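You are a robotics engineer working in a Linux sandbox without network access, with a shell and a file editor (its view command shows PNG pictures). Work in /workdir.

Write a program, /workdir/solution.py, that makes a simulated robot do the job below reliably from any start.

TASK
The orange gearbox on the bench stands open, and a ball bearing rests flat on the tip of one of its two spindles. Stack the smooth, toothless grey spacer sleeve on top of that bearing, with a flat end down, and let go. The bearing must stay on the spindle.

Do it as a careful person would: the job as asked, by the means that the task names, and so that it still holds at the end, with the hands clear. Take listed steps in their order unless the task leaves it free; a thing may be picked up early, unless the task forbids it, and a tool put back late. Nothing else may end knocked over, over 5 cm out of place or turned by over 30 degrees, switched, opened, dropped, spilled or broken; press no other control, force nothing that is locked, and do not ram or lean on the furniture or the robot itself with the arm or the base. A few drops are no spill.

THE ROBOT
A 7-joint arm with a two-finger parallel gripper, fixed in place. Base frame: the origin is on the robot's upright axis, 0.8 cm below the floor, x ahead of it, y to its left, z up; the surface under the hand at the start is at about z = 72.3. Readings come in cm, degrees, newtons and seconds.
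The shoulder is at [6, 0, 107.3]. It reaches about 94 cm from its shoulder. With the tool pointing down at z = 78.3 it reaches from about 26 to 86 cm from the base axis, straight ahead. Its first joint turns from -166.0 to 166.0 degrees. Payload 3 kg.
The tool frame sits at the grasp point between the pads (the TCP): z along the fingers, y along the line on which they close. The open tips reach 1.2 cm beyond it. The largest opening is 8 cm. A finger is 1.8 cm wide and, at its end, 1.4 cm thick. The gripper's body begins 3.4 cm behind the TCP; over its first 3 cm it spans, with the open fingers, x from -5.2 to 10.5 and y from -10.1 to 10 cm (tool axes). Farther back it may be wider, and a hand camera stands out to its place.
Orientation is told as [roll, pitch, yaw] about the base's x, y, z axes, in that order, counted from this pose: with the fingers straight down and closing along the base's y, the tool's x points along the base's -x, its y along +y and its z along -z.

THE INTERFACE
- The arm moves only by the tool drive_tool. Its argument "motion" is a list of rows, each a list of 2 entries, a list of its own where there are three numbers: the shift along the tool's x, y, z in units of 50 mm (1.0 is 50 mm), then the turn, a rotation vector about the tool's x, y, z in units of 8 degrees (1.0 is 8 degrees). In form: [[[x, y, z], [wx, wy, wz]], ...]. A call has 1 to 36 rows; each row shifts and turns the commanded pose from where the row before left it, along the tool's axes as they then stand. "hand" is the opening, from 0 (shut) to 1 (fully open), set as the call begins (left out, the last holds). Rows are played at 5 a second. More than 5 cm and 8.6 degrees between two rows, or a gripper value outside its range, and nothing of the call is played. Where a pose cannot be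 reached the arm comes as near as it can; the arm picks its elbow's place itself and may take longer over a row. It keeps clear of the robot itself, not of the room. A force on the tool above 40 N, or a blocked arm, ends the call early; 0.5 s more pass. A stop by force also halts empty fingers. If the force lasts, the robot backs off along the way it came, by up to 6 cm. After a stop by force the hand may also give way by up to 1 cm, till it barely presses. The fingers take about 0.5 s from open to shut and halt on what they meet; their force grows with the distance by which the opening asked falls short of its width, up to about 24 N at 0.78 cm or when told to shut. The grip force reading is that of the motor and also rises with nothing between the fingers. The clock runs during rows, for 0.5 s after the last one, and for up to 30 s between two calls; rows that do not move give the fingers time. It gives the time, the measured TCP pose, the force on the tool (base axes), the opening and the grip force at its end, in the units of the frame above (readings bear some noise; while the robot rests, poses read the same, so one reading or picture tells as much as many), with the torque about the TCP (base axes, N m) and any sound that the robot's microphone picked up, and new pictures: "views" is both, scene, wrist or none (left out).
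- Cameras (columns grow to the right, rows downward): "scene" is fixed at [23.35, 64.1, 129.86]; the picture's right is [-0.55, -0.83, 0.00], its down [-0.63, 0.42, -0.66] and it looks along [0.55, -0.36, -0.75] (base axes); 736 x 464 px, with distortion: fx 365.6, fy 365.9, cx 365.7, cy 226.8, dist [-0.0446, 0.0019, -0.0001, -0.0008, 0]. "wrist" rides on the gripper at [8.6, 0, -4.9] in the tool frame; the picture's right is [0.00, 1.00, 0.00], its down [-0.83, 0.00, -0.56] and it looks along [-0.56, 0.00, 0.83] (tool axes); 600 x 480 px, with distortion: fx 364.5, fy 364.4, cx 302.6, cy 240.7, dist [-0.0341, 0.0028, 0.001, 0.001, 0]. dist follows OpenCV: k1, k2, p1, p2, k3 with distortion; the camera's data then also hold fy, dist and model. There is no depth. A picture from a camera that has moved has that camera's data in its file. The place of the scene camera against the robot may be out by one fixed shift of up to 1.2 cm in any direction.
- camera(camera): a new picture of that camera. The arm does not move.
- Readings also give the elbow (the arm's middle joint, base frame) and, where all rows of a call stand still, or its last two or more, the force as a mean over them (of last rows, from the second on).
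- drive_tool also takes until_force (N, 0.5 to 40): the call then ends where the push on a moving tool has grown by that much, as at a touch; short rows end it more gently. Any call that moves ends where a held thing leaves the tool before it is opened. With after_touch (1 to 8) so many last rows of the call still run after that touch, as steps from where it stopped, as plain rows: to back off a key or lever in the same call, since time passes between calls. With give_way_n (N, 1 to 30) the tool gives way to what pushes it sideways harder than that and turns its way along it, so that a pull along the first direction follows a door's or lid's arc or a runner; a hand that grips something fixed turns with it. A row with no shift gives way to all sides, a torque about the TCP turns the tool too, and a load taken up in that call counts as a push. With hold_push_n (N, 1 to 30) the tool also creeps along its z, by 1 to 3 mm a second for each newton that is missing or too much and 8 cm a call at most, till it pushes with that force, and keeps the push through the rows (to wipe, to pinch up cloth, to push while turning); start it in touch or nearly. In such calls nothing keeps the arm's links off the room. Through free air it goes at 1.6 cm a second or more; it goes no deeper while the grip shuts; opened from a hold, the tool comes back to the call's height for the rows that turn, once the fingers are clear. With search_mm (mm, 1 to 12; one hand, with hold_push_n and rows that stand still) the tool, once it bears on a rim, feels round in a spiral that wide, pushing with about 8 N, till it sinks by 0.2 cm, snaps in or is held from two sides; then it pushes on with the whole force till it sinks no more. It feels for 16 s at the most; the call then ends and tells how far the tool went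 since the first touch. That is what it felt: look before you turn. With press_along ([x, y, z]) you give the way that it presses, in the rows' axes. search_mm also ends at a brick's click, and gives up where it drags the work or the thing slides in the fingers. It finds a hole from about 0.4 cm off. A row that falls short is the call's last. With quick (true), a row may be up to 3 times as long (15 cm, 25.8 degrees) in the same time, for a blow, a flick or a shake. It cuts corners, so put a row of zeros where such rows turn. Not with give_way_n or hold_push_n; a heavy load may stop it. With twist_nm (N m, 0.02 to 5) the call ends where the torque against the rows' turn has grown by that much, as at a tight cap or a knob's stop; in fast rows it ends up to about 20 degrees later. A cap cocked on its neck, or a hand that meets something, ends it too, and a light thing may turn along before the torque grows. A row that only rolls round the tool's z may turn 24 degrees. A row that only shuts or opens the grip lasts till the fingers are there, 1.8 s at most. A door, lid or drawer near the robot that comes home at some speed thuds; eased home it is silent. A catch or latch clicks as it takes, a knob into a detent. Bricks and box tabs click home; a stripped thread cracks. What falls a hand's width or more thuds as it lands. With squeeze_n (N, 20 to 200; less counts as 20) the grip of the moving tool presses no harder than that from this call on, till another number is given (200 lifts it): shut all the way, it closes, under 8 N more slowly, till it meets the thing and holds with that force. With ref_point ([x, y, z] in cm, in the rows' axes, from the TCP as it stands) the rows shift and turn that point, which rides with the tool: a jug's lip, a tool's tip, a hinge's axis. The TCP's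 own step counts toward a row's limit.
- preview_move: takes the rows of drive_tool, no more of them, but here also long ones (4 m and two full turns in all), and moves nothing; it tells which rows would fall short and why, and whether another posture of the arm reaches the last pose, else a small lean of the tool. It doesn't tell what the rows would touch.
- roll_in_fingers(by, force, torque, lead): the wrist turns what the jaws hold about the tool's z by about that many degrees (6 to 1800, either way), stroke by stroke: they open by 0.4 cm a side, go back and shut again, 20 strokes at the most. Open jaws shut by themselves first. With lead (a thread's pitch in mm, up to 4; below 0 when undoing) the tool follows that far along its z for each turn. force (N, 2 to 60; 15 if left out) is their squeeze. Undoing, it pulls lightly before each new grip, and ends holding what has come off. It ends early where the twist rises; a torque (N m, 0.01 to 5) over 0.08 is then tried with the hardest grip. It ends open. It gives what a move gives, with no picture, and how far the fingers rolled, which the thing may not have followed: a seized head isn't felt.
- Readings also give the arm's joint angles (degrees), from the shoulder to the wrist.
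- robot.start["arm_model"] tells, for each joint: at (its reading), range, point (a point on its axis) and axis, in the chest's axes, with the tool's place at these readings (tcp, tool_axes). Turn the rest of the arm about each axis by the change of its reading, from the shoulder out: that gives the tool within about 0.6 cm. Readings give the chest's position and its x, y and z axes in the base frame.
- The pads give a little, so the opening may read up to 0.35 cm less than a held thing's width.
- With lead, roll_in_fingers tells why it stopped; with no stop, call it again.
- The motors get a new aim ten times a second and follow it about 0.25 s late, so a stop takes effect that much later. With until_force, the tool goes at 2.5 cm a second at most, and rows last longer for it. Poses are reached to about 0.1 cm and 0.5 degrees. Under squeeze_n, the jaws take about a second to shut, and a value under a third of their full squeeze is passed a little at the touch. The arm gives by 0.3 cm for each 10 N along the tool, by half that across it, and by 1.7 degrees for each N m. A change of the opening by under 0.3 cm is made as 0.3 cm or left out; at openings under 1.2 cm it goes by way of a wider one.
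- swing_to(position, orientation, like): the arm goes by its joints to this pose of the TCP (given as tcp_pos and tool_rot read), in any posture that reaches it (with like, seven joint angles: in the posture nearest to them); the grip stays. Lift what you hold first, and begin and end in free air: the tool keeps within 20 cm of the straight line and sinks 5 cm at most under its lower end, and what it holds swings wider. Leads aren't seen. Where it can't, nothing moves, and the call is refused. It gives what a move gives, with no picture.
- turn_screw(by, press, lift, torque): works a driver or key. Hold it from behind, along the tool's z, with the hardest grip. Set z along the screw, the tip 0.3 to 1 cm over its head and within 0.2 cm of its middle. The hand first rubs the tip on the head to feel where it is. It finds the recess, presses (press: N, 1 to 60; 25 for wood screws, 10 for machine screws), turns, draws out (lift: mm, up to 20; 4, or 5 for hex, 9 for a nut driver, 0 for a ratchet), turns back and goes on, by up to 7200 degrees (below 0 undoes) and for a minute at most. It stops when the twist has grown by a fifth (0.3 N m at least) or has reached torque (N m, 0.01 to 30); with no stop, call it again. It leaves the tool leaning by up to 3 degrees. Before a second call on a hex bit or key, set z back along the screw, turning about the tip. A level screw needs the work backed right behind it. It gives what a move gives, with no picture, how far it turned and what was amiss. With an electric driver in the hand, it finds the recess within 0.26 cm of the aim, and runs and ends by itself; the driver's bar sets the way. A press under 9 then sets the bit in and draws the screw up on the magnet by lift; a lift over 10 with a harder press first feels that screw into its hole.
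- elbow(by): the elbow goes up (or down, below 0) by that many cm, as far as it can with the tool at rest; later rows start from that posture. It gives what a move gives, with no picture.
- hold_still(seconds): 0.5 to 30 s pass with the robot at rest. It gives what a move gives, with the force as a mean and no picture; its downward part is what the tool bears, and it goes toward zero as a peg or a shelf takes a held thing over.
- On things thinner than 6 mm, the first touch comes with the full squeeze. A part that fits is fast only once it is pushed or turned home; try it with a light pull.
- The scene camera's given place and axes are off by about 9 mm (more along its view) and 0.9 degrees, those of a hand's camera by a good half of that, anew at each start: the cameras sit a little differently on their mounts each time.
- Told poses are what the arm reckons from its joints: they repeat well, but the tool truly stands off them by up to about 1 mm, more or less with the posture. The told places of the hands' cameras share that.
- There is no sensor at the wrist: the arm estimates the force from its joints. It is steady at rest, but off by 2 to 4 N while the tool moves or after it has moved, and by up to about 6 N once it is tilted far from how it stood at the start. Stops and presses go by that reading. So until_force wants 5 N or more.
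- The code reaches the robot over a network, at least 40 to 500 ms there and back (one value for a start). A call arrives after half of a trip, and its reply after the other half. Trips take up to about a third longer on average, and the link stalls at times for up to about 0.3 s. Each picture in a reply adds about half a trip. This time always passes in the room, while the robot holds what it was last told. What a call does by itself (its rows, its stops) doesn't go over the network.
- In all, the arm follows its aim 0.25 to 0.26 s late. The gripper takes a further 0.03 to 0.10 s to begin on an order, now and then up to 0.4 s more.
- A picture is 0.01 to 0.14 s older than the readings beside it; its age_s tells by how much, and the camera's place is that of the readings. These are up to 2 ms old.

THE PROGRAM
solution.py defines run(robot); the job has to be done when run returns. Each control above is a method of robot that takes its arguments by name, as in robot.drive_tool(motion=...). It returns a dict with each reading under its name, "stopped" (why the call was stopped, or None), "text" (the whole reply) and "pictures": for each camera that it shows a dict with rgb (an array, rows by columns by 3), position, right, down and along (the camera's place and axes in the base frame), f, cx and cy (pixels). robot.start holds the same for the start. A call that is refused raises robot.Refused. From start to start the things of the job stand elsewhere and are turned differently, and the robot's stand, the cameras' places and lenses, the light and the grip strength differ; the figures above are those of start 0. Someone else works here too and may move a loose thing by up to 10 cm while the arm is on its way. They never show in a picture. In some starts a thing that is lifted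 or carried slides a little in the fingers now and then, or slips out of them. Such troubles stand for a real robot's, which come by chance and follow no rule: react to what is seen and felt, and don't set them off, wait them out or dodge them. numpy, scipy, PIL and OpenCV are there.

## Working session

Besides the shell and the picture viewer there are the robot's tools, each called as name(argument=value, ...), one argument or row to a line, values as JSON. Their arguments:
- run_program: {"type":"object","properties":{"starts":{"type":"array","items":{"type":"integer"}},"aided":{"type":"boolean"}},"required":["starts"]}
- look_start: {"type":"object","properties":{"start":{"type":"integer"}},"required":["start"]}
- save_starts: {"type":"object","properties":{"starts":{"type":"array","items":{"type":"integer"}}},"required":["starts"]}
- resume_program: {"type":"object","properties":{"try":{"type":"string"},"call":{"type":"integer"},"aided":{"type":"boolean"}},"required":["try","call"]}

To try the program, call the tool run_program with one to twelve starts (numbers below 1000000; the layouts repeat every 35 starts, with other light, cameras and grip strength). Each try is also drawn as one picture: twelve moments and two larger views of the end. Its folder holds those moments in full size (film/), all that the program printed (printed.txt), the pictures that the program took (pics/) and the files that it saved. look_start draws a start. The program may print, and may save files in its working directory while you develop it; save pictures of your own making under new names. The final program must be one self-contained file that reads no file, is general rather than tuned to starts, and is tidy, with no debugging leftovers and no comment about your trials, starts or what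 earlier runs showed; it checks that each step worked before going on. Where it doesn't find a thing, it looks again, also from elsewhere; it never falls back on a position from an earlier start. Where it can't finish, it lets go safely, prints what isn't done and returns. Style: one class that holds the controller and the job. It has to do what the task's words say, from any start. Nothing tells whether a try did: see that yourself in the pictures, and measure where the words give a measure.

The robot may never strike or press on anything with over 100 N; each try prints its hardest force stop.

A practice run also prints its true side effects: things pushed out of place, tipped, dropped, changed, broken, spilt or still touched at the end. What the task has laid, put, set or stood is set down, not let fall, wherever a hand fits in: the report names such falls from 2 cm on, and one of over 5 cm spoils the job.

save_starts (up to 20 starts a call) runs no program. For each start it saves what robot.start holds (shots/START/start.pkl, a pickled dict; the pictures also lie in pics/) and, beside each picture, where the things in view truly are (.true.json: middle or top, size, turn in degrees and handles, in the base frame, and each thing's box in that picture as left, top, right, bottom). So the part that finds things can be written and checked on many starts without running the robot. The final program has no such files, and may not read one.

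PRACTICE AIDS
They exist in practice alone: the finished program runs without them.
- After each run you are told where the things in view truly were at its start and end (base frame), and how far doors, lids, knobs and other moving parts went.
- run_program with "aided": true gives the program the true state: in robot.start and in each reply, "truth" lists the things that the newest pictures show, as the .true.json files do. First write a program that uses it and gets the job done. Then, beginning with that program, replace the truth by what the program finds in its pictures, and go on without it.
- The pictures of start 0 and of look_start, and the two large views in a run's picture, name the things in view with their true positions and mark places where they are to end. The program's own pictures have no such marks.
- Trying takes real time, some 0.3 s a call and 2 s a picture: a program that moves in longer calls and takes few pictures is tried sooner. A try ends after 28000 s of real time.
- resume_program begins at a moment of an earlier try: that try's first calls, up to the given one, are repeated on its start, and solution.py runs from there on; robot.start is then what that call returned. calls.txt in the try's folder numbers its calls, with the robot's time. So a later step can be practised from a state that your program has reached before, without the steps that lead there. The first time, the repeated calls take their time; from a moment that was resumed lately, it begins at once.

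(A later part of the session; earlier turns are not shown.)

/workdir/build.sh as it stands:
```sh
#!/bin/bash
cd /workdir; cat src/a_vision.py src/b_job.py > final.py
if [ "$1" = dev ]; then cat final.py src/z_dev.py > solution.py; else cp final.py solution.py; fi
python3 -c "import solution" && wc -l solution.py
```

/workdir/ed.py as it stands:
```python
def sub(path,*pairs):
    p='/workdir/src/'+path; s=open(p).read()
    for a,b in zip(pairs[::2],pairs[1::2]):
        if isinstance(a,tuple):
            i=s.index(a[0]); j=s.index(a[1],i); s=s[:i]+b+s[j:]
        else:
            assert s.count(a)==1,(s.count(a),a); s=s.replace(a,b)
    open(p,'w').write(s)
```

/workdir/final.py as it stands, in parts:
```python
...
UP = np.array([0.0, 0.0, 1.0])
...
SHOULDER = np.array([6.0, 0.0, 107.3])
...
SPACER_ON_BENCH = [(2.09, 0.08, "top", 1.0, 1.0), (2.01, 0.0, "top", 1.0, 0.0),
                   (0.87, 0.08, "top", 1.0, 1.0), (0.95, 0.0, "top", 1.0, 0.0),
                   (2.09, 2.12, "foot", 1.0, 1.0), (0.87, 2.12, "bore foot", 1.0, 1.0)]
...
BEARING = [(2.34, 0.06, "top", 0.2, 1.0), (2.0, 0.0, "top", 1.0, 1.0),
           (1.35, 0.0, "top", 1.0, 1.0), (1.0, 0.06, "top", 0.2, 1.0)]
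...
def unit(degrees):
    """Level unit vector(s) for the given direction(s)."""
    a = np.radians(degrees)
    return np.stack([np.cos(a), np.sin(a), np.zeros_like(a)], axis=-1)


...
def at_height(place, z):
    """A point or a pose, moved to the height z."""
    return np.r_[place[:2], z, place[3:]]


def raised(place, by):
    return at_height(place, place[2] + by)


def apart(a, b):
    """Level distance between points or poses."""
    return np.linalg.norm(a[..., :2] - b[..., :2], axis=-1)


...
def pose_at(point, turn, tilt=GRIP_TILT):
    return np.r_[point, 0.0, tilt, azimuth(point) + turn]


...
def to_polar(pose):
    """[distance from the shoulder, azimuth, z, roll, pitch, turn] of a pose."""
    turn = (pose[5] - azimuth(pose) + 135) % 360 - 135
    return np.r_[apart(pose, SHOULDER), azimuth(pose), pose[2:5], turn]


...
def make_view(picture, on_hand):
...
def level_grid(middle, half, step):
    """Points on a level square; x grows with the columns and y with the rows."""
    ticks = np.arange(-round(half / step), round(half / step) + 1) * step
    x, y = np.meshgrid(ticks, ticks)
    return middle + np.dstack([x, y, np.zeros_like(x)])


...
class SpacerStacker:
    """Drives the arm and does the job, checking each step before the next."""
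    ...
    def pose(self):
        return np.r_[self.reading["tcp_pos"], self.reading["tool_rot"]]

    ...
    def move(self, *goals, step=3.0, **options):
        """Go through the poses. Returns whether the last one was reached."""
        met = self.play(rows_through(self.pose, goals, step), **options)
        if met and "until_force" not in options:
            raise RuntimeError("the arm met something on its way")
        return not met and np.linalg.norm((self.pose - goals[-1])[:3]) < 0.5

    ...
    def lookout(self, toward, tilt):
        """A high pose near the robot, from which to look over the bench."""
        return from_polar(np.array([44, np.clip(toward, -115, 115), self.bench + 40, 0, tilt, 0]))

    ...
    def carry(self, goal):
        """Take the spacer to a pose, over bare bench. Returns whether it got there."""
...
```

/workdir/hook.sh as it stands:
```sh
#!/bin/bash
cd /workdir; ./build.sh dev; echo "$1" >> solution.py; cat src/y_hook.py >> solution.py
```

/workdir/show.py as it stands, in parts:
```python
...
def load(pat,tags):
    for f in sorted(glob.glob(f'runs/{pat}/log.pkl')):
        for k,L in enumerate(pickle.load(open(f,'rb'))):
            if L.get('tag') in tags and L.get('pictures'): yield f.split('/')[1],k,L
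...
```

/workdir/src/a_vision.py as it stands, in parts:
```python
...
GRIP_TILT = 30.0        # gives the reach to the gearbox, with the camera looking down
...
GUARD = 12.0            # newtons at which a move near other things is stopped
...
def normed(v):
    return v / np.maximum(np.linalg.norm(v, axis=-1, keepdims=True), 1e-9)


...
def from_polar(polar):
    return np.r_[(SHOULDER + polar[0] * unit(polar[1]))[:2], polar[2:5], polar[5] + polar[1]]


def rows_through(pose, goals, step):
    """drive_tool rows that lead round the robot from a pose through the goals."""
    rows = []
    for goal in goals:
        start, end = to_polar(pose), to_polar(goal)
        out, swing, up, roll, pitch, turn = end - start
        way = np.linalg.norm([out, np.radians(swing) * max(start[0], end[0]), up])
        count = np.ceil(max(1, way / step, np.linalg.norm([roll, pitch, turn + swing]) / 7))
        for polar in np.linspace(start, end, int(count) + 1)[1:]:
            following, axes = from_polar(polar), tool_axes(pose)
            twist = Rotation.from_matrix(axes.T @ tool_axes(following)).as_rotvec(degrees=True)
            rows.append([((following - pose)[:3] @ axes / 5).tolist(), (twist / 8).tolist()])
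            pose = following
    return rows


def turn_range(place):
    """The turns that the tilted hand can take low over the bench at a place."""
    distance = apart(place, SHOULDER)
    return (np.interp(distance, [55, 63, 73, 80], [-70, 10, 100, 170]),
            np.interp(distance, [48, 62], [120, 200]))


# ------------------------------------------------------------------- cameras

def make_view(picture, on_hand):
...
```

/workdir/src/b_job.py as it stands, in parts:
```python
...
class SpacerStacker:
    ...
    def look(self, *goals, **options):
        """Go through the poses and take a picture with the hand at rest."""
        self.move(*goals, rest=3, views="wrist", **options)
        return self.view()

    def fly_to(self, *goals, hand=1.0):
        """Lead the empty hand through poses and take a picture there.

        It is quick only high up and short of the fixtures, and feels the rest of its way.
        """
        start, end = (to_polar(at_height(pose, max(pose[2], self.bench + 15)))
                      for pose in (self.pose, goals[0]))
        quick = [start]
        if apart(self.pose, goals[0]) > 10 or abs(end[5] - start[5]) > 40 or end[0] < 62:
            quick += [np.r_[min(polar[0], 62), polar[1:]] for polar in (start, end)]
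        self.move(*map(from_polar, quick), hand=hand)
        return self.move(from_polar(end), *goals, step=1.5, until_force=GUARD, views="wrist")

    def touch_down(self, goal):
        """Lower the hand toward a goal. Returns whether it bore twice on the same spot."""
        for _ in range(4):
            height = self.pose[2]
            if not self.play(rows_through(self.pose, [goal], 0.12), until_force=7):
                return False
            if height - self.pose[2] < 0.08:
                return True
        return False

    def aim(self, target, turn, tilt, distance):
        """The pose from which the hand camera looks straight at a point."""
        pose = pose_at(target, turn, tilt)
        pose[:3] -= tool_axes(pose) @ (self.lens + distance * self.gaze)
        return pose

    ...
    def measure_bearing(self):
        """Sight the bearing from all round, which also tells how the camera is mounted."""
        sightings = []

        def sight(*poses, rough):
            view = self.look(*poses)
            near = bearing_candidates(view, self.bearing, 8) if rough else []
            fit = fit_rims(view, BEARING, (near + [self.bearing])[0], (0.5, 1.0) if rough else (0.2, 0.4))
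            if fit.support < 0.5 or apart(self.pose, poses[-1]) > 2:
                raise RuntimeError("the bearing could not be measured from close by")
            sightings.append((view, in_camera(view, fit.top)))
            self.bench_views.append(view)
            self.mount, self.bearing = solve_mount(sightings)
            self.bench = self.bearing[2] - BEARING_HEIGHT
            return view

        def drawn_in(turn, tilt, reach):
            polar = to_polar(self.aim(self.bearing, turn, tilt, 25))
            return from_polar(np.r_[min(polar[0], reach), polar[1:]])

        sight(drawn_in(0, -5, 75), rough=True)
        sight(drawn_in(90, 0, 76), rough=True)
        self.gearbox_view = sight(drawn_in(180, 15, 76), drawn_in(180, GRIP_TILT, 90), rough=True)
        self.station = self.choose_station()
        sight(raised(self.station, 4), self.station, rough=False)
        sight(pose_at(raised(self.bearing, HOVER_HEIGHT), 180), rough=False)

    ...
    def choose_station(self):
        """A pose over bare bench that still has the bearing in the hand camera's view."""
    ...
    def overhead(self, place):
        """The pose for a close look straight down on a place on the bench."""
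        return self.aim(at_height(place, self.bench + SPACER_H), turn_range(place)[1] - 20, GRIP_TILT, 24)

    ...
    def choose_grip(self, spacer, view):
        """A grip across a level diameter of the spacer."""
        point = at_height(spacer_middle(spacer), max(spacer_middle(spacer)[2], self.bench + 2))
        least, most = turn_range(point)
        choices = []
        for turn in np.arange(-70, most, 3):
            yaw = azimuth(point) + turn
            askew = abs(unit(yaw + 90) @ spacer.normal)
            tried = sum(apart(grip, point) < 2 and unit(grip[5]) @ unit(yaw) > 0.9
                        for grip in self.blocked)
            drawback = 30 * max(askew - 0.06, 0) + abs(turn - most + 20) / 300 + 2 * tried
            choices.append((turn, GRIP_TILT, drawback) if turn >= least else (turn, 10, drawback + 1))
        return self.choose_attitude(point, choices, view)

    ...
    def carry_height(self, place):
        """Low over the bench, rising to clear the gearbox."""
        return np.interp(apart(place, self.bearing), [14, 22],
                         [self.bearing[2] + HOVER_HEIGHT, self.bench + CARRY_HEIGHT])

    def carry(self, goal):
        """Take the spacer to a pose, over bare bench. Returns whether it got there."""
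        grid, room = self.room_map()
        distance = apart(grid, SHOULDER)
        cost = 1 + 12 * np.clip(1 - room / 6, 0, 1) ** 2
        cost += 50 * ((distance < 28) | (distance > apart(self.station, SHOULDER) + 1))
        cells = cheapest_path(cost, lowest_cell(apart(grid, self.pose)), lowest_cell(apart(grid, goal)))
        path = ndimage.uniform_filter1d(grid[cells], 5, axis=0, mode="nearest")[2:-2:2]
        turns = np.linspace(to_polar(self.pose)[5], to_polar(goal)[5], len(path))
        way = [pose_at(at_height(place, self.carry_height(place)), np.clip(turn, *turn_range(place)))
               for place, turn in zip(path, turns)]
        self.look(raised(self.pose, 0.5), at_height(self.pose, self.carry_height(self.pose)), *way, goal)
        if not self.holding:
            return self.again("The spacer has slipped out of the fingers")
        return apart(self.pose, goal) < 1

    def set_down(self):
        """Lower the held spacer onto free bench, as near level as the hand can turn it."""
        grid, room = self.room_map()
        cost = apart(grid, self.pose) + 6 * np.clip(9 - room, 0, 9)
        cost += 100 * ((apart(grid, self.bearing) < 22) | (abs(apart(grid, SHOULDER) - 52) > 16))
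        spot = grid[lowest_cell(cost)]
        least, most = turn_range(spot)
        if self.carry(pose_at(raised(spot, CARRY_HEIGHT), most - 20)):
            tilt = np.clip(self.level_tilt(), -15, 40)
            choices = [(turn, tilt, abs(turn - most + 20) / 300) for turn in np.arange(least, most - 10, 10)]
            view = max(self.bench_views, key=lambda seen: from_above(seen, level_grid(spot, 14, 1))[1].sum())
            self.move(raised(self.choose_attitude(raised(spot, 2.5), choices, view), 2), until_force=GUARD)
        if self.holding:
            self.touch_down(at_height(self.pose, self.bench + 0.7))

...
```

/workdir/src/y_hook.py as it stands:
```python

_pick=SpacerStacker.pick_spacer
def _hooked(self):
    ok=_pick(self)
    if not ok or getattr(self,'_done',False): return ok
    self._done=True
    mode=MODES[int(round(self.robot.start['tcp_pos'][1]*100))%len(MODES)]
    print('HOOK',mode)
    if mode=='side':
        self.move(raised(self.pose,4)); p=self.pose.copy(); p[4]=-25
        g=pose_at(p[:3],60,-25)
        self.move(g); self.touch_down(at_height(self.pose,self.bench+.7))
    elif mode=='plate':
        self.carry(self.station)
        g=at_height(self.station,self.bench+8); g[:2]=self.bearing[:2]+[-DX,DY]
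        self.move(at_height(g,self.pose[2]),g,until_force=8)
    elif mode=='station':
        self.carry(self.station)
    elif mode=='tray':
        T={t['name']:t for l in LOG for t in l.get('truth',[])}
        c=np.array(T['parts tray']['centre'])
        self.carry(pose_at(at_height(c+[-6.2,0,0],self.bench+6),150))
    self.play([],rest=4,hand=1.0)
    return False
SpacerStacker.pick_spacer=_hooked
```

```bash
cd /workdir && grep -n -E "101\.4|93\.7" runs/013_start12/calls.txt | cut -c1-150; grep -E "102\.1|96\.1" runs/013_start16/calls.txt | cut -c1-150; head -3 runs/013_start12/calls.txt | cut -c1-200
cp final.py solution.py; cat >> solution.py <<'E'

def run(robot):
    job=SpacerStacker.__new__(SpacerStacker); job.robot=robot; job.reading=robot.start; job.bench=72
    def show(t):
        l=job.reading; print(t,l['clock'],l['tcp_pos'],l['tool_rot'],[round(x) for x in l['joint angles']],l['elbow'],l['finger_gap'],l['text'].splitlines()[-1][:150])
    show('start')
    for i in range(2):
        try: job.reading=robot.elbow(by=15); show('elbow')
        except robot.Refused as e: print('refused',e)
    job.move(raised(job.pose,10),job.lookout(25,0)); show('lookout')
    p=job.pose
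    job.reading=robot.swing_to(position=p[:3].tolist(),orientation=p[3:].tolist(),like=[25,0,0,120,0,60,0]); show('swing')
E
```

```text
31:31 93.7 s drive_tool
32:32 101.4 s drive_tool
33 96.1 s drive_tool
34 102.1 s drive_tool
1 3.9 s drive_tool
2 6.8 s drive_tool
3 10.6 s drive_tool
```

resume_program(
  try="013_start12",
  call=32,
)

```text
start 12: the program crashed; ended at 105 s after 4 calls; force stops 0; side effects: spacer is still touched; picture: runs/014_start12/film.png
truly, at the start (base frame, cm): twenty-two millimetre bearing spacer middle [30.7, 50.0, 73.4], turned 46.0 degrees; ball bearing middle [73.7, 24.5, 79.1], turned 175.0 degrees; reducer pinion middle [56.4, 43.6, 73.6], turned 175.0 degrees; parts tray middle [56.4, 43.6, 73.6], turned -95.0 degrees; new spur gear middle [52.8, 25.9, 73.3], turned 175.0 degrees; twenty-four-tooth timing pulley middle [52.9, 15.8, 73.3], turned 175.0 degrees; click wrench middle [81.0, 44.3, 95.7], turned to -0.0 degrees (shut 0.0, open 32.0); shaft coupling middle [52.1, 6.9, 74.3], turned 175.0 degrees
truly, at the end (base frame, cm): twenty-two millimetre bearing spacer middle [61.0, 26.4, 93.9], turned -83.0 degrees; ball bearing middle [73.7, 24.5, 79.1], turned 175.0 degrees; new spur gear middle [52.8, 25.9, 73.3], turned 175.0 degrees; twenty-four-tooth timing pulley middle [52.9, 15.8, 73.3], turned 175.0 degrees; reducer pinion middle [56.4, 43.6, 73.6], turned 175.0 degrees; parts tray middle [56.4, 43.6, 73.6], turned -95.0 degrees; shaft coupling middle [52.1, 6.9, 74.3], turned 175.0 degrees; wiping cloth middle [89.8, 1.4, 72.4], its own corners [[84.4, 10.4, 72.4], [81.1, -3.3, 72.3], [94.9, -7.4, 72.4], [98.5, 6.8, 72.6]], 100% lying open
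truly, parts that move: click wrench turns from 0 (shut) to 32 (open) degrees: -0 at the start, -0 to -0 on the way, -0 at the end; belt pluck button slides from 0 (shut) to 4 (open) mm: -0 at the start, -0 to -0 on the way, -0 at the end
start 101.4 [62.36, 27.12, 83.45] [-0.3, 29.8, -159.7] [42, 40, -26, 100, -128, -18, -41] [28.0, 14.59, 126.51] 4.15 chest axes: [[1.0, 0.0, 0.0], [0.0, 1.0, 0.0], [0.0, 0.0, 1.0]]
elbow 102.3 [62.35, 27.13, 83.46] [-0.3, 29.8, -159.7] [42, 40, -26, 100, -128, -18, -41] [28.0, 14.61, 126.61] 4.15 chest axes: [[1.0, 0.0, 0.0], [0.0, 1.0, 0.0], [0.0, 0.0, 1.0]]
elbow 103.1 [62.35, 27.13, 83.46] [-0.3, 29.8, -159.7] [42, 40, -26, 100, -128, -18, -41] [28.0, 14.61, 126.61] 4.15 chest axes: [[1.0, 0.0, 0.0], [0.0, 1.0, 0.0], [0.0, 0.0, 1.0]]
lookout 105.1 [60.99, 26.41, 94.89] [-0.5, 27.7, -173.5] [55, 34, -36, 93, -162, -33, 9] [23.4, 16.3, 129.71] 4.15 chest axes: [[1.0, 0.0, -0.0001], [0.0, 1.0, 0.0], [0.0001, 0.0, 1.0]]
Traceback (most recent call last):
  File "solution.py", line 923, in run
    job.reading=robot.swing_to(position=p[:3].tolist(),orientation=p[3:].tolist(),like=[25,0,0,120,0,60,0]); show('swing')
                ~~~~~~~~~~~~~~^^^^^^^^^^^^^^^^^^^^^^^^^^^^^^^^^^^^^^^^^^^^^^^^^^^^^^^^^^^^^^^^^^^^^^^^^^^^^
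Refused: it found no way there; nothing moved
```

resume_program(
  try="013_start16",
  call=34,
)

```text
start 16: the program crashed; ended at 106 s after 4 calls; force stops 0; side effects: spacer is still touched; picture: runs/015_start16/film.png
truly, at the start (base frame, cm): twenty-two millimetre bearing spacer middle [32.9, 26.7, 72.1], turned -76.0 degrees; ball bearing middle [73.4, 30.5, 77.7], turned -179.0 degrees; reducer pinion middle [54.1, 46.4, 72.2], turned -179.0 degrees; parts tray middle [54.1, 46.4, 72.2], turned -89.0 degrees; new spur gear middle [52.5, 28.4, 71.9], turned -179.0 degrees
truly, at the end (base frame, cm): twenty-two millimetre bearing spacer middle [61.1, 31.8, 92.1], turned -47.0 degrees; ball bearing middle [73.4, 30.5, 77.7], turned -179.0 degrees; new spur gear middle [52.5, 28.4, 71.9], turned -179.0 degrees; click wrench setting dial middle [79.6, 49.2, 92.6], turned to 0.0 degrees (shut 0.0, open 120.0); click wrench middle [78.5, 51.0, 94.3], turned to -0.0 degrees (shut 0.0, open 32.0); twenty-four-tooth timing pulley middle [53.7, 18.4, 71.9], turned -179.0 degrees; reducer pinion middle [54.1, 46.4, 72.2], turned -179.0 degrees; parts tray middle [54.1, 46.4, 72.2], turned -89.0 degrees; shaft coupling middle [53.9, 9.4, 72.9], turned -179.0 degrees; reducer cover middle [92.4, 32.7, 72.7], turned -89.0 degrees; sockets drawer middle [38.1, 28.2, 59.4], slid to 0.0 (shut 0.0, open 33.6); thumb screw middle [94.1, 48.4, 72.2], turned 177.0 degrees; wiping cloth middle [92.0, 9.3, 71.0], its own corners [[85.5, 17.7, 71.0], [83.8, 3.7, 70.9], [98.0, 1.1, 71.0], [100.0, 15.6, 71.2]], 100% lying open
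truly, parts that move: click wrench setting dial turns from 0 (shut) to 120 (open) degrees: 0 at the start, 0 to 0 on the way, 0 at the end; click wrench turns from 0 (shut) to 32 (open) degrees: -0 at the start, -0 to -0 on the way, -0 at the end; belt pluck button slides from 0 (shut) to 4 (open) mm: -0 at the start, -0 to -0 on the way, -0 at the end; sockets drawer slides from 0 (shut) to 336 (open) mm: 0 at the start, 0 to 0 on the way, 0 at the end; fingers drawer slides from 0 (shut) to 336 (open) mm: 0 at the start, 0 to 0 on the way, 0 at the end
start 102.1 [62.1, 32.85, 81.95] [0.1, 29.8, -155.6] [-122, -52, 136, 97, -104, -28, -54] [25.99, 21.0, 122.31] 4.08 chest axes: [[1.0, 0.0, 0.0], [0.0, 1.0, 0.0], [0.0, 0.0, 1.0]]
elbow 103.2 [62.12, 32.81, 81.96] [0.1, 29.8, -155.6] [-124, -50, 140, 96, -108, -26, -52] [26.39, 20.2, 122.79] 4.08 chest axes: [[1.0, 0.0, 0.0], [0.0, 1.0, 0.0], [0.0, 0.0, 1.0]]
elbow 104.3 [62.07, 32.79, 81.9] [0.1, 29.7, -155.6] [-131, -47, 149, 93, -123, -22, -41] [27.5, 18.4, 123.51] 4.08 chest axes: [[1.0, 0.0, -0.0001], [0.0, 1.0, 0.0001], [0.0001, -0.0001, 1.0]]
lookout 106.1 [61.17, 31.81, 93.06] [0.0, 28.2, -166.4] [-127, -39, 150, 86, -163, -33, 8] [24.41, 17.9, 127.5] 4.08 chest axes: [[1.0, 0.0, 0.0], [0.0, 1.0, 0.0], [0.0, 0.0, 1.0]]
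Traceback (most recent call last):
  File "solution.py", line 923, in run
    job.reading=robot.swing_to(position=p[:3].tolist(),orientation=p[3:].tolist(),like=[25,0,0,120,0,60,0]); show('swing')
                ~~~~~~~~~~~~~~^^^^^^^^^^^^^^^^^^^^^^^^^^^^^^^^^^^^^^^^^^^^^^^^^^^^^^^^^^^^^^^^^^^^^^^^^^^^^
Refused: it found no way there; nothing moved
```

```bash
cd /workdir
cat > ik.py <<'E'
import sys,pickle,glob; sys.path.insert(0,'src')
from a_vision import *
def rod(a,t):
    K=np.array([[0,-a[2],a[1]],[a[2],0,-a[0]],[-a[1],a[0],0]]); return np.eye(3)+np.sin(t)*K+(1-np.cos(t))*K@K
class Arm:
    def __init__(s,start):
        m=start['arm_model']; s.at=np.radians(m['at']); s.lim=np.radians(m['range']); s.c=np.array(start['chest position'])
        s.P=np.array(m['point']); s.A=normed(np.array(m['axis'])); s.tcp=np.array(m['tcp']); s.T=np.array(m['tool_axes']).T
    def fk(s,q):
        R=np.eye(3); t=np.zeros(3); A=[];P=[]
        for i in range(7):
            A.append(R@s.A[i]); P.append(R@s.P[i]+t); r=rod(s.A[i],q[i]-s.at[i]); t=t+R@(s.P[i]-r@s.P[i]); R=R@r
        p=R@s.tcp+t; A=np.array(A);P=np.array(P); s.pts=P+s.c
        return p+s.c,R@s.T,np.vstack([np.cross(A,p-P).T/100,A.T])
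    def solve(s,q,p,R,W=np.ones(7),bias=None,n=4):
        for it in range(n):
            p0,R0,J=s.fk(q); E=R@R0.T
            e=np.r_[(p-p0)/100,np.array([E[2,1]-E[1,2],E[0,2]-E[2,0],E[1,0]-E[0,1]])/2]
            w=W.copy()
            for _ in range(3):
                Jp=(w[:,None]*J.T)@np.linalg.inv((J*w)@J.T+1e-5*np.eye(6)); d=Jp@e
                if bias is not None and it==0: b=bias(q)*(w>0); d=d+b-Jp@(J@b)
                out=(q+d<s.lim[:,0])|(q+d>s.lim[:,1])
                if not (out&(w>0)).any(): break
                w[out]=0
            q=np.clip(q+d*min(1,.3/(abs(d).max()+1e-9)),*s.lim.T)
        return q,np.linalg.norm(e[:3])*100+np.linalg.norm(e[3:])*20
    def play(s,q,rows,sub=2,**k):
        p,R,_=s.fk(q); worst=0; s.trace=[]
        for d,w in rows:
            if not np.any(d) and not np.any(w): continue
            d=R@np.array(d)*5/sub; r=Rotation.from_rotvec(np.array(w)*8/sub,degrees=True).as_matrix()
            for _ in range(sub): p=p+d; R=R@r; q,e=s.solve(q,p,R,**k); worst=max(worst,e)
            s.trace.append(q)
        return q,worst
if __name__=='__main__':
    D=[]
    for d in sorted(glob.glob('runs/01[123]*')):
        L=pickle.load(open(d+'/log.pkl','rb')); a=Arm(L[0])
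        for l0,l in zip(L,L[1:]):
            if l['stopped'] or 'out of reach' in l['text']: continue
            q0,q1=np.radians(l0['joint angles']),np.radians(l['joint angles'])
            if abs(q1-q0).max()>.1: D.append((d[5:],l['clock'],l['tag'],a,q0,l['args']['motion'],q1))
    pickle.dump([(x[0],x[1],x[2],x[3].__dict__,*x[4:]) for x in D],open('ikdata.pkl','wb'))
    E=[]
    for n,c,tag,a,q0,rows,q1 in D:
        q,_=a.play(q0,rows); e=np.degrees(abs(q-q1).max()); E.append(e)
        if e>25: print(n,c,tag,len(rows),*[np.degrees(x).round().astype(int).tolist() for x in (q0,q1,q)])
    print(len(E),np.percentile(E,[25,50,75,90,97]).round(1))
E
python3 ik.py | tail -30
```

```text
012_start1 72.8 fly_to/move 10 [107, 18, -44, 142, -19, -4, -138] [115, 9, -45, 141, -49, 29, -69] [150, 29, -75, 145, -3, 18, -102]
012_start23 36.4 fly_to/move 25 [23, 70, 6, 56, -9, 25, -176] [39, 0, 20, 151, -49, 42, -46] [155, 46, -82, 153, 32, 33, -104]
013_start16 35.4 fly_to/move 22 [18, 46, 5, 100, -22, 4, -163] [40, -6, 18, 158, -47, 40, -46] [162, 40, -90, 160, 23, 31, -96]
013_start16 102.1 look/move 23 [-76, -38, 138, 148, -24, 12, -50] [-122, -52, 136, 97, -104, -28, -54] [-143, -36, 164, 118, -58, -8, -118]
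279 [0.5 0.8 1.8 3.  4.9]
```

```bash
cd /workdir && nproc && cat > mock.py <<'E'
import os; os.environ['OMP_NUM_THREADS']='1'; os.environ['OPENBLAS_NUM_THREADS']='1'
import sys,pickle,glob,json,io,contextlib,traceback,collections,importlib
import numpy as np
from ik import Arm
S=importlib.import_module('final')
from final import *
cv2.setNumThreads(1)
STARTS=[]
for d in sorted(glob.glob('shots/*')):
    s=pickle.load(open(d+'/start.pkl','rb')); STARTS.append(s)
W=SimpleNamespace()
class Mock:
    class Refused(Exception): pass
    def __init__(s,start):
        s.start=start; s.a=Arm(start); s.q=np.radians(start['joint angles']); s.gap=8; s.ev=[]; s.log=[]; s.rows=0; s.held=False; s.carry=[]
        p,R,_=s.a.fk(s.q); v=make_view(start['pictures']['wrist'],True); s.cp=(v.place-p)@R; s.cR=R.T@v.axes
    def drive_tool(s,motion,hand=None,**k):
        names=[f.name for f in traceback.extract_stack() if f.name in SpacerStacker.__dict__ and f.name not in ('run','play','move','look')]
        text='';stopped=None; p,R,_=s.a.fk(s.q); p0=p
        if hand is not None:
            if s.held and hand>0: W.spacer=at_height(p,W.bench+2.2) if apart(p,W.B)>2 else raised(W.B,2.2)
            s.held=hand==0; s.gap=4.15 if s.held else 8*hand
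        j5=0
        for d,w in motion:
            if not np.any(d) and not np.any(w): continue
            s.rows+=1
            if 'carry' in names: s.carry.append(1)
            p=p+R@np.array(d)*5; R=R@Rotation.from_rotvec(np.array(w)*8,degrees=True).as_matrix()
            s.q,e=s.a.solve(s.q,p,R,n=4)
            if e>.3: s.q,e=s.a.solve(s.q,p,R,n=12)
            j5=max(j5,abs(s.q[4]))
            if e>.5: text='out of reach'; s.ev.append('short:'+names[-1]); break
            if s.held and 'carry' in names and W.drops and 8<apart(p,W.B)-6 and W.rng.random()<.08:
                W.drops-=1; s.held=False; s.gap=0; stopped='the held thing left the tool'; W.spacer=at_height(p,W.bench+2.2)+np.r_[W.rng.normal(0,1,2),0]; break
            if s.held and 'lower_onto_bearing' in names and k.get('until_force') and p[2]<W.B[2]+2: stopped='force'; break
        p,R,_=s.a.fk(s.q); c=R@s.cR; e=Rotation.from_matrix(R*[-1,1,-1]).as_euler('xyz',degrees=True)
        q=np.degrees(s.q); s.log.append((names[-1] if names else '',to_polar(np.r_[p,e]).round().astype(int).tolist(),q.round().astype(int).tolist(),text))
        if names and names[-1]=='lower_onto_bearing': s.final=q
        pic=dict(s.start['pictures']['wrist'],rgb=np.zeros((2,2,3)),position=p+R@s.cp,right=c[:,0],down=c[:,1],along=c[:,2])
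        return dict(tcp_pos=p,tool_rot=e,finger_gap=s.gap,stopped=stopped,text=text,pictures={'wrist':pic},**{'joint angles':q})
fit=lambda top:SimpleNamespace(top=top.copy(),normal=UP,support=1)
S.bearing_candidates=lambda *a:[W.B]
S.spacer_candidates=lambda *a:[(1,W.spacer,UP)]
S.spot_spacer=lambda *a:fit(W.spacer)
S.fit_rims=lambda v,rims,top,*a,**k:fit(W.B if rims is BEARING else W.spacer if rims is SPACER_ON_BENCH else top)
S.solve_mount=lambda s:(np.zeros(6),W.B)
S.spacer_is_at=lambda *a,**k:True
class Job(SpacerStacker):
    def room_map(s):
        g=level_grid(at_height((s.pose[:3]+s.bearing)/2,s.bench),50,1)
        return g,np.clip(np.min([apart(g,o)-r for o,r in W.obs],axis=0),0,20)
    def choose_attitude(s,point,choices,view):
        c=min(choices,key=lambda c:c[2])
        if W.rng.random()<W.anyturn:
            ok=[c for c in choices if c[2]<W.maxdraw]; c=ok[W.rng.integers(len(ok))]
        return pose_at(point,*c[:2])
def one(a):
    seed,anyturn,maxdraw=a
    r=W.rng=np.random.default_rng(seed); W.anyturn=anyturn; W.maxdraw=maxdraw; W.bench=r.uniform(70.4,72.6); az=r.uniform(15,80)
    W.B=at_height(SHOULDER+r.uniform(70,88.7)*unit(az),W.bench+7.5)
    while True:
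        W.spacer=at_height(SHOULDER+r.uniform(30,72)*unit(az+r.uniform(-35,40)),W.bench+2.2)
        if apart(W.spacer,W.B)>16: break
    W.obs=[(W.B,9)]+[(SHOULDER+r.uniform(40,70)*unit(az+r.uniform(-35,40)),r.uniform(2,7)) for _ in range(3)]
    W.drops=r.integers(4); m=Mock(STARTS[seed%len(STARTS)]); o=io.StringIO(); m.final=np.zeros(7)
    with contextlib.redirect_stdout(o): Job(m).run()
    return dict(seed=seed,done='Done' in o.getvalue(),ev=m.ev,log=m.log,final=m.final,rows=m.rows,out=o.getvalue(),carry=len(m.carry))
if __name__=='__main__':
    from multiprocessing import Pool
    n=int(sys.argv[1]); anyturn=float(sys.argv[2]); maxdraw=float(sys.argv[3])
    if len(sys.argv)>4:
        x=one((n,anyturn,maxdraw)); i=[k for k,l in enumerate(x['log']) if l[3]]; i=i[0] if i else len(x['log'])-4
        for l in x['log'][max(0,i-int(sys.argv[4])):i+2]: print(*l)
        sys.exit()
    R=Pool().map(one,[(i,anyturn,maxdraw) for i in range(n)])
    print('done',sum(x['done'] for x in R),'of',n,'first short',collections.Counter(x['ev'][0] for x in R if x['ev']),'rows',np.median([x['rows'] for x in R]),'carry',np.median([x['carry'] for x in R]))
    F=abs(np.array([x['final'] for x in R])); print('j3',np.percentile(F[:,2],[50,90,97,100]).round(),'j5',np.percentile(F[:,4],[50,90,97,100]).round())
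    print('failed',[x['seed'] for x in R if not x['done']][:15],'short',[(x['seed'],x['ev'][0][6:]) for x in R if x['ev']][:15])
E
./build.sh >/dev/null; time python3 mock.py 120 0 0.99; python3 mock.py 120 1 0.99
```

```text
2
done 111 of 120 first short Counter({'short:lower_onto_bearing': 6, 'short:fly_to': 4, 'short:stack': 4, 'short:stack_stands': 4, 'short:carry': 3}) rows 245.5 carry 24.5
j3 [19. 32. 40. 51.] j5 [ 47. 142. 163. 164.]
failed [12, 28, 33, 47, 48, 90, 100, 112, 118] short [(0, 'fly_to'), (1, 'stack'), (2, 'fly_to'), (4, 'fly_to'), (12, 'lower_onto_bearing'), (20, 'stack'), (23, 'stack'), (26, 'stack_stands'), (27, 'stack'), (28, 'carry'), (33, 'carry'), (37, 'stack_stands'), (47, 'lower_onto_bearing'), (48, 'lower_onto_bearing'), (51, 'fly_to')]
done 115 of 120 first short Counter({'short:fly_to': 4, 'short:carry': 3, 'short:lower_onto_bearing': 3, 'short:stack_stands': 2, 'short:stack': 1}) rows 303.0 carry 35.0
j3 [16. 32. 39. 93.] j5 [ 45.  66. 139. 163.]
failed [28, 47, 79, 82, 112] short [(0, 'fly_to'), (2, 'fly_to'), (4, 'fly_to'), (15, 'carry'), (23, 'stack'), (26, 'stack_stands'), (28, 'carry'), (47, 'lower_onto_bearing'), (51, 'fly_to'), (79, 'lower_onto_bearing'), (82, 'lower_onto_bearing'), (98, 'stack_stands'), (112, 'carry')]
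real	0m54.795s
user	1m39.947s
sys	0m0.293s
```

```bash
cd /workdir && python3 - <<'E'
from ed import sub
sub('a_vision.py',
'''            np.interp(distance, [48, 62], [120, 200]))
''','''            np.interp(distance, [58, 68], [90, 200]))


def eased(pose):
    """The pose with less outward tilt, so that the wrist cannot flip over while it turns."""
    tilt = np.interp(to_polar(pose)[5], [50, 100], [GRIP_TILT, 8])
    return np.r_[pose[:4], min(pose[4], tilt), pose[5]]
''')
sub('b_job.py',
('''        start, end = (to_polar(at_height(pose, max''','''    def touch_down'''),
'''        start, end = (at_height(pose, max(pose[2], self.bench + 15)) for pose in (self.pose, goals[0]))
        quick, turning = [start], abs(to_polar(end)[5] - to_polar(start)[5])
        if apart(start, end) > 10 or turning > 30:
            quick += [eased(drawn_in(start, 62)), eased(drawn_in(end, 62))]
        if apart(end, SHOULDER) < 62:
            quick.append(end)
        self.move(*quick, hand=hand)
        return self.move(end, *goals, step=1.5, until_force=GUARD, views="wrist")

''',
('''        def drawn_in(turn, tilt, reach):''','''        self.station = self.choose_station()'''),
'''        def facing(turn, tilt, reach):
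            return drawn_in(self.aim(self.bearing, turn, tilt, 25), reach)

        sight(facing(0, -5, 75), rough=True)
        sight(facing(90, 0, 76), rough=True)
        self.gearbox_view = sight(facing(180, 15, 76), facing(180, GRIP_TILT, 90), rough=True)
''',
'''        self.look(raised(self.pose, 0.5), at_height(self.pose, self.carry_height(self.pose)), *way, goal)
''','''        lifted = at_height(self.pose, self.carry_height(self.pose))
        self.look(raised(self.pose, 0.5), *map(eased, [lifted, *way]), goal)
''')
sub('a_vision.py','''def rows_through(''','''def drawn_in(pose, reach):
    """The pose, brought within that distance of the shoulder."""
    polar = to_polar(pose)
    return from_polar(np.r_[min(polar[0], reach), polar[1:]])


def rows_through(''')
E
./build.sh >/dev/null; python3 mock.py 200 0 0.99; python3 mock.py 200 1 0.99
```

```text
done 198 of 200 first short Counter({'short:carry': 2, 'short:fly_to': 1}) rows 263.0 carry 37.0
j3 [ 28.  43.  49. 157.] j5 [58. 76. 83. 87.]
failed [19, 139] short [(19, 'carry'), (40, 'fly_to'), (139, 'carry')]
done 199 of 200 first short Counter({'short:carry': 1}) rows 309.0 carry 44.0
j3 [26. 40. 48. 52.] j5 [55. 74. 81. 90.]
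failed [89] short [(89, 'carry')]
```

```bash
cd /workdir && for s in 19 139 40; do echo == $s; python3 mock.py $s 0 .99 16 | grep -v "touch_down\|pick_spacer\|empty"; done; echo == 89; python3 mock.py 89 1 .99 16| grep -v "touch_down\|pick_spacer\|empty"
```

```text
== 19
fly_to [62, 65, 78, 0, 30, 121] [-76, -45, 144, 118, -17, 14, -92] 
carry [64, 67, 82, 0, 10, 128] [-96, -36, 163, 111, 3, 28, -126] 
fly_to [62, 69, 89, 0, 30, 133] [-70, -28, 140, 125, -24, 16, -104] 
fly_to [62, 69, 89, 0, 30, 133] [-70, -28, 140, 125, -24, 16, -104] 
fly_to [62, 69, 89, 0, 30, 133] [-70, -28, 140, 125, -24, 16, -104] 
fly_to [63, 68, 78, 0, 30, 130] [-76, -45, 145, 119, -19, 8, -98] 
carry [67, 71, 85, 1, 27, 178] [-88, -35, 163, 116, 41, 5, -208] out of reach
carry [62, 60, 77, 0, 30, 117] [-62, -62, 129, 114, 39, 21, -127] 
== 139
fly_to [30, 79, 78, 0, 30, 68] [-30, -23, 125, 161, -12, 25, -41] 
carry [30, 76, 77, 0, 21, 71] [-39, -19, 128, 165, -10, 14, -48] 
fly_to [31, 81, 89, 0, 30, 64] [33, -20, 64, 161, -8, 47, -47] 
fly_to [31, 81, 89, 0, 30, 64] [33, -20, 64, 161, -8, 47, -47] 
fly_to [31, 80, 86, 0, 30, 68] [24, -15, 70, 162, -16, 41, -43] 
fly_to [31, 80, 78, 0, 30, 68] [-30, -23, 126, 160, -13, 26, -41] 
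carry [62, 48, 85, 1, 25, 171] [-112, -30, 163, 127, 15, 0, -179] out of reach
carry [52, 46, 77, 0, 30, 70] [-74, -51, 129, 122, 20, 42, -72] 
== 40
measure_bearing [76, 57, 95, 0, 0, 94] [33, 53, 39, 65, -32, 72, -80] 
measure_bearing [84, 60, 96, 0, 30, 180] [30, 60, 48, 68, -57, 41, -155] 
measure_bearing [78, 65, 83, 0, 30, 175] [34, 59, 37, 85, -71, 26, -131] 
measure_bearing [88, 60, 83, 0, 30, 180] [40, 80, 44, 46, -58, 38, -160] 
fly_to [34, 82, 90, 0, 30, 65] [27, -18, 68, 156, -11, 49, -47] 
fly_to [34, 82, 90, 0, 30, 65] [27, -18, 68, 156, -11, 49, -47] 
fly_to [33, 79, 87, 0, 30, 69] [19, -13, 73, 159, -18, 43, -43] 
fly_to [33, 79, 79, 0, 30, 69] [-30, -24, 125, 157, -10, 28, -44] 
carry [73, 67, 81, 0, 8, 173] [-99, -50, 164, 87, 18, 38, -182] 
fly_to [73, 67, 87, 0, 8, 173] [-98, -44, 162, 88, 16, 43, -181] 
fly_to [70, 68, 90, 0, 30, 180] [-94, -33, 164, 111, 34, 9, -205] out of reach
fly_to [70, 68, 90, 0, 30, 180] [-94, -33, 164, 111, 34, 9, -205] 
== 89
find_bearing [44, 65, 112, 0, -10, 0] [38, -29, 24, 141, 15, 57, -11] 
survey_bench [44, 40, 112, 0, 22, 0] [22, -7, 17, 116, 1, 92, -2] 
survey_bench [44, 90, 112, 0, 22, 0] [46, -9, 41, 116, 4, 93, -4] 
measure_bearing [75, 65, 94, 0, -5, 0] [46, 44, 26, 78, -21, 58, 11] 
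measure_bearing [76, 61, 95, 0, 0, 94] [38, 53, 39, 65, -32, 72, -80] 
measure_bearing [80, 65, 96, 0, 30, 180] [29, 54, 48, 82, -59, 36, -149] 
measure_bearing [75, 60, 83, 0, 30, 185] [24, 56, 38, 94, -70, 19, -141] 
measure_bearing [84, 65, 83, 0, 30, 180] [38, 70, 41, 67, -63, 31, -150] 
fly_to [32, 76, 89, 0, 30, 64] [28, -19, 63, 159, -10, 48, -46] 
fly_to [32, 76, 89, 0, 30, 64] [28, -19, 63, 159, -10, 48, -46] 
fly_to [31, 73, 87, 0, 30, 74] [22, -16, 66, 163, -19, 39, -46] 
fly_to [31, 73, 78, 0, 30, 74] [-34, -22, 123, 161, -17, 24, -42] 
carry [75, 61, 84, 1, 24, 184] [-104, -47, 164, 94, 32, 18, -206] out of reach
carry [65, 55, 78, 0, 30, 150] [-88, -50, 150, 114, 39, -1, -169] 
```

```bash
cd /workdir && python3 - <<'E'
from ed import sub
sub('a_vision.py',
('def turn_range(','def eased('),
'''def turn_range(place):
    """The least, the easiest and the greatest turn of the tilted hand, low over a place."""
    distance = apart(place, SHOULDER)
    return (np.interp(distance, [54, 63, 73, 80], [-80, 10, 100, 170]),
            np.interp(distance, [34, 46, 60, 68], [10, 70, 70, 180]),
            np.interp(distance, [30, 40, 59, 68], [50, 100, 100, 200]))


''')
sub('b_job.py',
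'turn_range(place)[1] - 20','turn_range(place)[1]',
'''        least, most = turn_range(point)
''','''        least, easiest, most = turn_range(point)
''','np.arange(-70, most, 3)','np.arange(-80, most, 3)','abs(turn - most + 20) / 300 + 2','abs(turn - easiest) / 300 + 2',
'''        least, most = turn_range(spot)
''','''        least, easiest, most = turn_range(spot)
''','CARRY_HEIGHT), most - 20))','CARRY_HEIGHT), easiest))',
'abs(turn - most + 20) / 300) for turn in np.arange(least, most - 10, 10)]','abs(turn - easiest) / 300) for turn in np.arange(least, most, 10)]',
'''        way = [pose_at(at_height(place, self.carry_height(place)), np.clip(turn, *turn_range(place)))
               for place, turn in zip(path, turns)]
''','''        most = np.interp(apart(path, SHOULDER), [30, 55], [50, 200])
        way = [pose_at(at_height(place, self.carry_height(place)), turn)
               for place, turn in zip(path, np.clip(turns, turn_range(path)[0], most))]
''')
E
sed -i 's/r.uniform(30,72)/r.uniform(26,76)/' mock.py
./build.sh >/dev/null; python3 mock.py 250 0 0.99; python3 mock.py 250 1 1.99
python3 - <<'E'
import json,glob,numpy as np
o=[]
for d in sorted(glob.glob('/workdir/shots/*')):
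    T={}
    for c in ('scene','wrist'): T.update({t['name']:t for t in json.load(open(f'{d}/pics/000_{c}.true.json'))['things']})
    f=lambda k:[(round(np.hypot(t['centre'][0]-6,t['centre'][1])),round(np.degrees(np.arctan2(t['centre'][1],t['centre'][0]-6)))) for n,t in T.items() if k in n]
    o.append((d.split('/')[-1],*f('spacer'),*f('ball')))
print(o)
E
```

```text
done 250 of 250 first short Counter() rows 271.5 carry 36.5
j3 [27. 39. 46. 51.] j5 [54. 74. 79. 91.]
failed [] short []
done 250 of 250 first short Counter() rows 347.0 carry 51.5
j3 [26. 39. 44. 48.] j5 [53. 73. 78. 92.]
failed [] short []
[('0', (60, 56), (79, 24)), ('1', (58, 64), (80, 27)), ('10', (68, 57), (85, 32)), ('11', (46, 41), (79, 30)), ('12', (56, 64), (72, 20)), ('13', (33, 22), (79, 23)), ('14', (52, 66), (83, 42)), ('15', (64, 13), (80, 18)), ('16', (38, 45), (74, 24)), ('17', (70, 71), (75, 34)), ('18', (37, 37), (78, 26)), ('19', (69, 57), (76, 29)), ('2', (41, 34), (86, 37)), ('20', (55, 38), (84, 28)), ('21', (59, 59), (74, 30)), ('22', (35, 39), (73, 28)), ('23', (42, 47), (87, 27)), ('24', (57, 45), (77, 37)), ('25', (39, 57), (79, 96)), ('26', (36, 3), (79, 6)), ('27', (42, 57), (72, 28)), ('28', (28, -75), (80, -62)), ('29', (57, 66), (81, 31)), ('3', (34, 3), (77, 23)), ('30', (56, 59)), ('31', (38, 20), (82, 26)), ('32', (48, 57), (75, 29)), ('33', (41, 19), (81, 26)), ('34', (52, 45), (80, 77)), ('4', (37, 55), (86, 40)), ('5', (52, 54), (71, 17)), ('6', (33, 33), (72, 27)), ('7', (29, 25), (80, 30)), ('8', (55, 37), (78, 77)), ('9', (55, 42), (86, 31))]
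```

run_program(
  starts=[12,16,20],
  aided=true,
)

```text
start 12: the program ran to its end; ended at 124 s after 39 calls; force stops 0; side effects: spacer tipped; picture: runs/016_start12/film.png
truly, at the start (base frame, cm): twenty-two millimetre bearing spacer middle [30.7, 50.0, 73.4], turned 46.0 degrees; ball bearing middle [73.7, 24.5, 79.1], turned 175.0 degrees; reducer pinion middle [56.4, 43.6, 73.6], turned 175.0 degrees; parts tray middle [56.4, 43.6, 73.6], turned -95.0 degrees; new spur gear middle [52.8, 25.9, 73.3], turned 175.0 degrees; twenty-four-tooth timing pulley middle [52.9, 15.8, 73.3], turned 175.0 degrees; click wrench middle [81.0, 44.3, 95.7], turned to -0.0 degrees (shut 0.0, open 32.0); shaft coupling middle [52.1, 6.9, 74.3], turned 175.0 degrees
truly, at the end (base frame, cm): twenty-two millimetre bearing spacer middle [73.7, 24.5, 80.9], turned 167.0 degrees; ball bearing middle [73.7, 24.5, 79.1], turned 175.0 degrees; new spur gear middle [52.8, 25.9, 73.3], turned 175.0 degrees; twenty-four-tooth timing pulley middle [52.9, 15.8, 73.3], turned 175.0 degrees; reducer pinion middle [56.4, 43.6, 73.6], turned 175.0 degrees; parts tray middle [56.4, 43.6, 73.6], turned -95.0 degrees; shaft coupling middle [52.1, 6.9, 74.3], turned 175.0 degrees; reducer cover middle [92.8, 24.6, 74.1], turned -95.0 degrees; wiping cloth middle [89.8, 1.4, 72.4], its own corners [[84.4, 10.4, 72.4], [81.1, -3.3, 72.3], [94.9, -7.4, 72.4], [98.5, 6.8, 72.6]], 100% lying open
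truly, parts that move: click wrench turns from 0 (shut) to 32 (open) degrees: -0 at the start, -0 to -0 on the way, -0 at the end; belt pluck button slides from 0 (shut) to 4 (open) mm: -0 at the start, -0 to -0 on the way, -0 at the end; sockets drawer slides from 0 (shut) to 336 (open) mm: 0 at the start, 0 to 0 on the way, 0 at the end

start 16: the program ran to its end; ended at 709 s after 214 calls; force stops 0; side effects: bearing tipped; spacer tipped; bearing was pushed out of place; picture: runs/016_start16/film.png
truly, at the start (base frame, cm): twenty-two millimetre bearing spacer middle [32.9, 26.7, 72.1], turned -76.0 degrees; ball bearing middle [73.4, 30.5, 77.7], turned -179.0 degrees; reducer pinion middle [54.1, 46.4, 72.2], turned -179.0 degrees; parts tray middle [54.1, 46.4, 72.2], turned -89.0 degrees; new spur gear middle [52.5, 28.4, 71.9], turned -179.0 degrees
truly, at the end (base frame, cm): twenty-two millimetre bearing spacer middle [76.3, 31.7, 76.9], turned -63.0 degrees; ball bearing middle [76.5, 27.5, 77.1], turned -62.0 degrees; click wrench middle [78.5, 51.0, 94.3], turned to -0.0 degrees (shut 0.0, open 32.0); reducer cover middle [92.4, 32.7, 72.7], turned -89.0 degrees; new spur gear middle [52.5, 28.4, 71.9], turned -179.0 degrees; twenty-four-tooth timing pulley middle [53.7, 18.4, 71.9], turned -179.0 degrees; reducer pinion middle [54.1, 46.4, 72.2], turned -179.0 degrees; parts tray middle [54.1, 46.4, 72.2], turned -89.0 degrees; thumb screw middle [94.1, 48.4, 72.2], turned 177.0 degrees; shaft coupling middle [53.9, 9.4, 72.9], turned -179.0 degrees; wiping cloth middle [92.0, 9.3, 71.0], its own corners [[85.5, 17.7, 71.0], [83.8, 3.7, 70.9], [98.0, 1.1, 71.0], [100.0, 15.6, 71.2]], 100% lying open; belt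 pluck button middle [72.7, -9.7, 73.2], slid to -0.0 (shut 0.0, open 0.4)
truly, parts that move: click wrench setting dial turns from 0 (shut) to 120 (open) degrees: 0 at the start, 0 to 0 on the way, 0 at the end; click wrench turns from 0 (shut) to 32 (open) degrees: -0 at the start, -0 to -0 on the way, -0 at the end; belt pluck button slides from 0 (shut) to 4 (open) mm: -0 at the start, -0 to -0 on the way, -0 at the end; sockets drawer slides from 0 (shut) to 336 (open) mm: 0 at the start, 0 to 0 on the way, 0 at the end; fingers drawer slides from 0 (shut) to 336 (open) mm: 0 at the start, 0 to 0 on the way, 0 at the end

start 20: the program ran to its end; ended at 135 s after 47 calls; force stops 0; side effects: spacer tipped; picture: runs/016_start20/film.png
truly, at the start (base frame, cm): twenty-two millimetre bearing spacer middle [49.6, 33.9, 73.6], turned 125.0 degrees; ball bearing middle [80.5, 38.9, 79.3], turned 179.0 degrees; reducer pinion middle [61.4, 31.7, 73.8], turned 179.0 degrees; parts tray middle [61.4, 31.7, 73.7], turned -91.0 degrees; new spur gear middle [59.2, 13.8, 73.5], turned 179.0 degrees; sockets drawer middle [45.2, 37.7, 60.9], slid to 0.0 (shut 0.0, open 33.6); twenty-four-tooth timing pulley middle [60.1, 3.8, 73.5], turned 179.0 degrees
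truly, at the end (base frame, cm): twenty-two millimetre bearing spacer middle [80.5, 38.9, 81.1], turned 12.0 degrees; ball bearing middle [80.5, 38.9, 79.3], turned 179.0 degrees; click wrench setting dial middle [87.2, 57.4, 94.1], turned to 0.0 degrees (shut 0.0, open 120.0); reducer pinion middle [61.4, 31.7, 73.8], turned 179.0 degrees; click wrench middle [86.2, 59.3, 95.8], turned to -0.0 degrees (shut 0.0, open 32.0); parts tray middle [61.4, 31.7, 73.7], turned -91.0 degrees; new spur gear middle [59.2, 13.8, 73.5], turned 179.0 degrees; reducer cover middle [99.5, 40.5, 74.2], turned -91.0 degrees; thumb screw middle [101.8, 56.1, 73.7], turned 175.0 degrees; sockets drawer middle [45.2, 37.7, 60.9], slid to 0.0 (shut 0.0, open 33.6); wiping cloth middle [98.4, 17.2, 72.5], its own corners [[92.2, 25.7, 72.5], [90.0, 11.8, 72.5], [104.2, 8.8, 72.5], [106.6, 23.2, 72.7]], 100% lying open; twenty-four-tooth timing pulley middle [60.1, 3.8, 73.5], turned 179.0 degrees
truly, parts that move: sockets drawer slides from 0 (shut) to 336 (open) mm: 0 at the start, 0 to 0 on the way, 0 at the end; click wrench setting dial turns from 0 (shut) to 120 (open) degrees: 0 at the start, 0 to 0 on the way, 0 at the end; click wrench turns from 0 (shut) to 32 (open) degrees: -0 at the start, -0 to -0 on the way, -0 at the end; fingers drawer slides from 0 (shut) to 336 (open) mm: 0 at the start, 0 to 0 on the way, 0 at the end
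```

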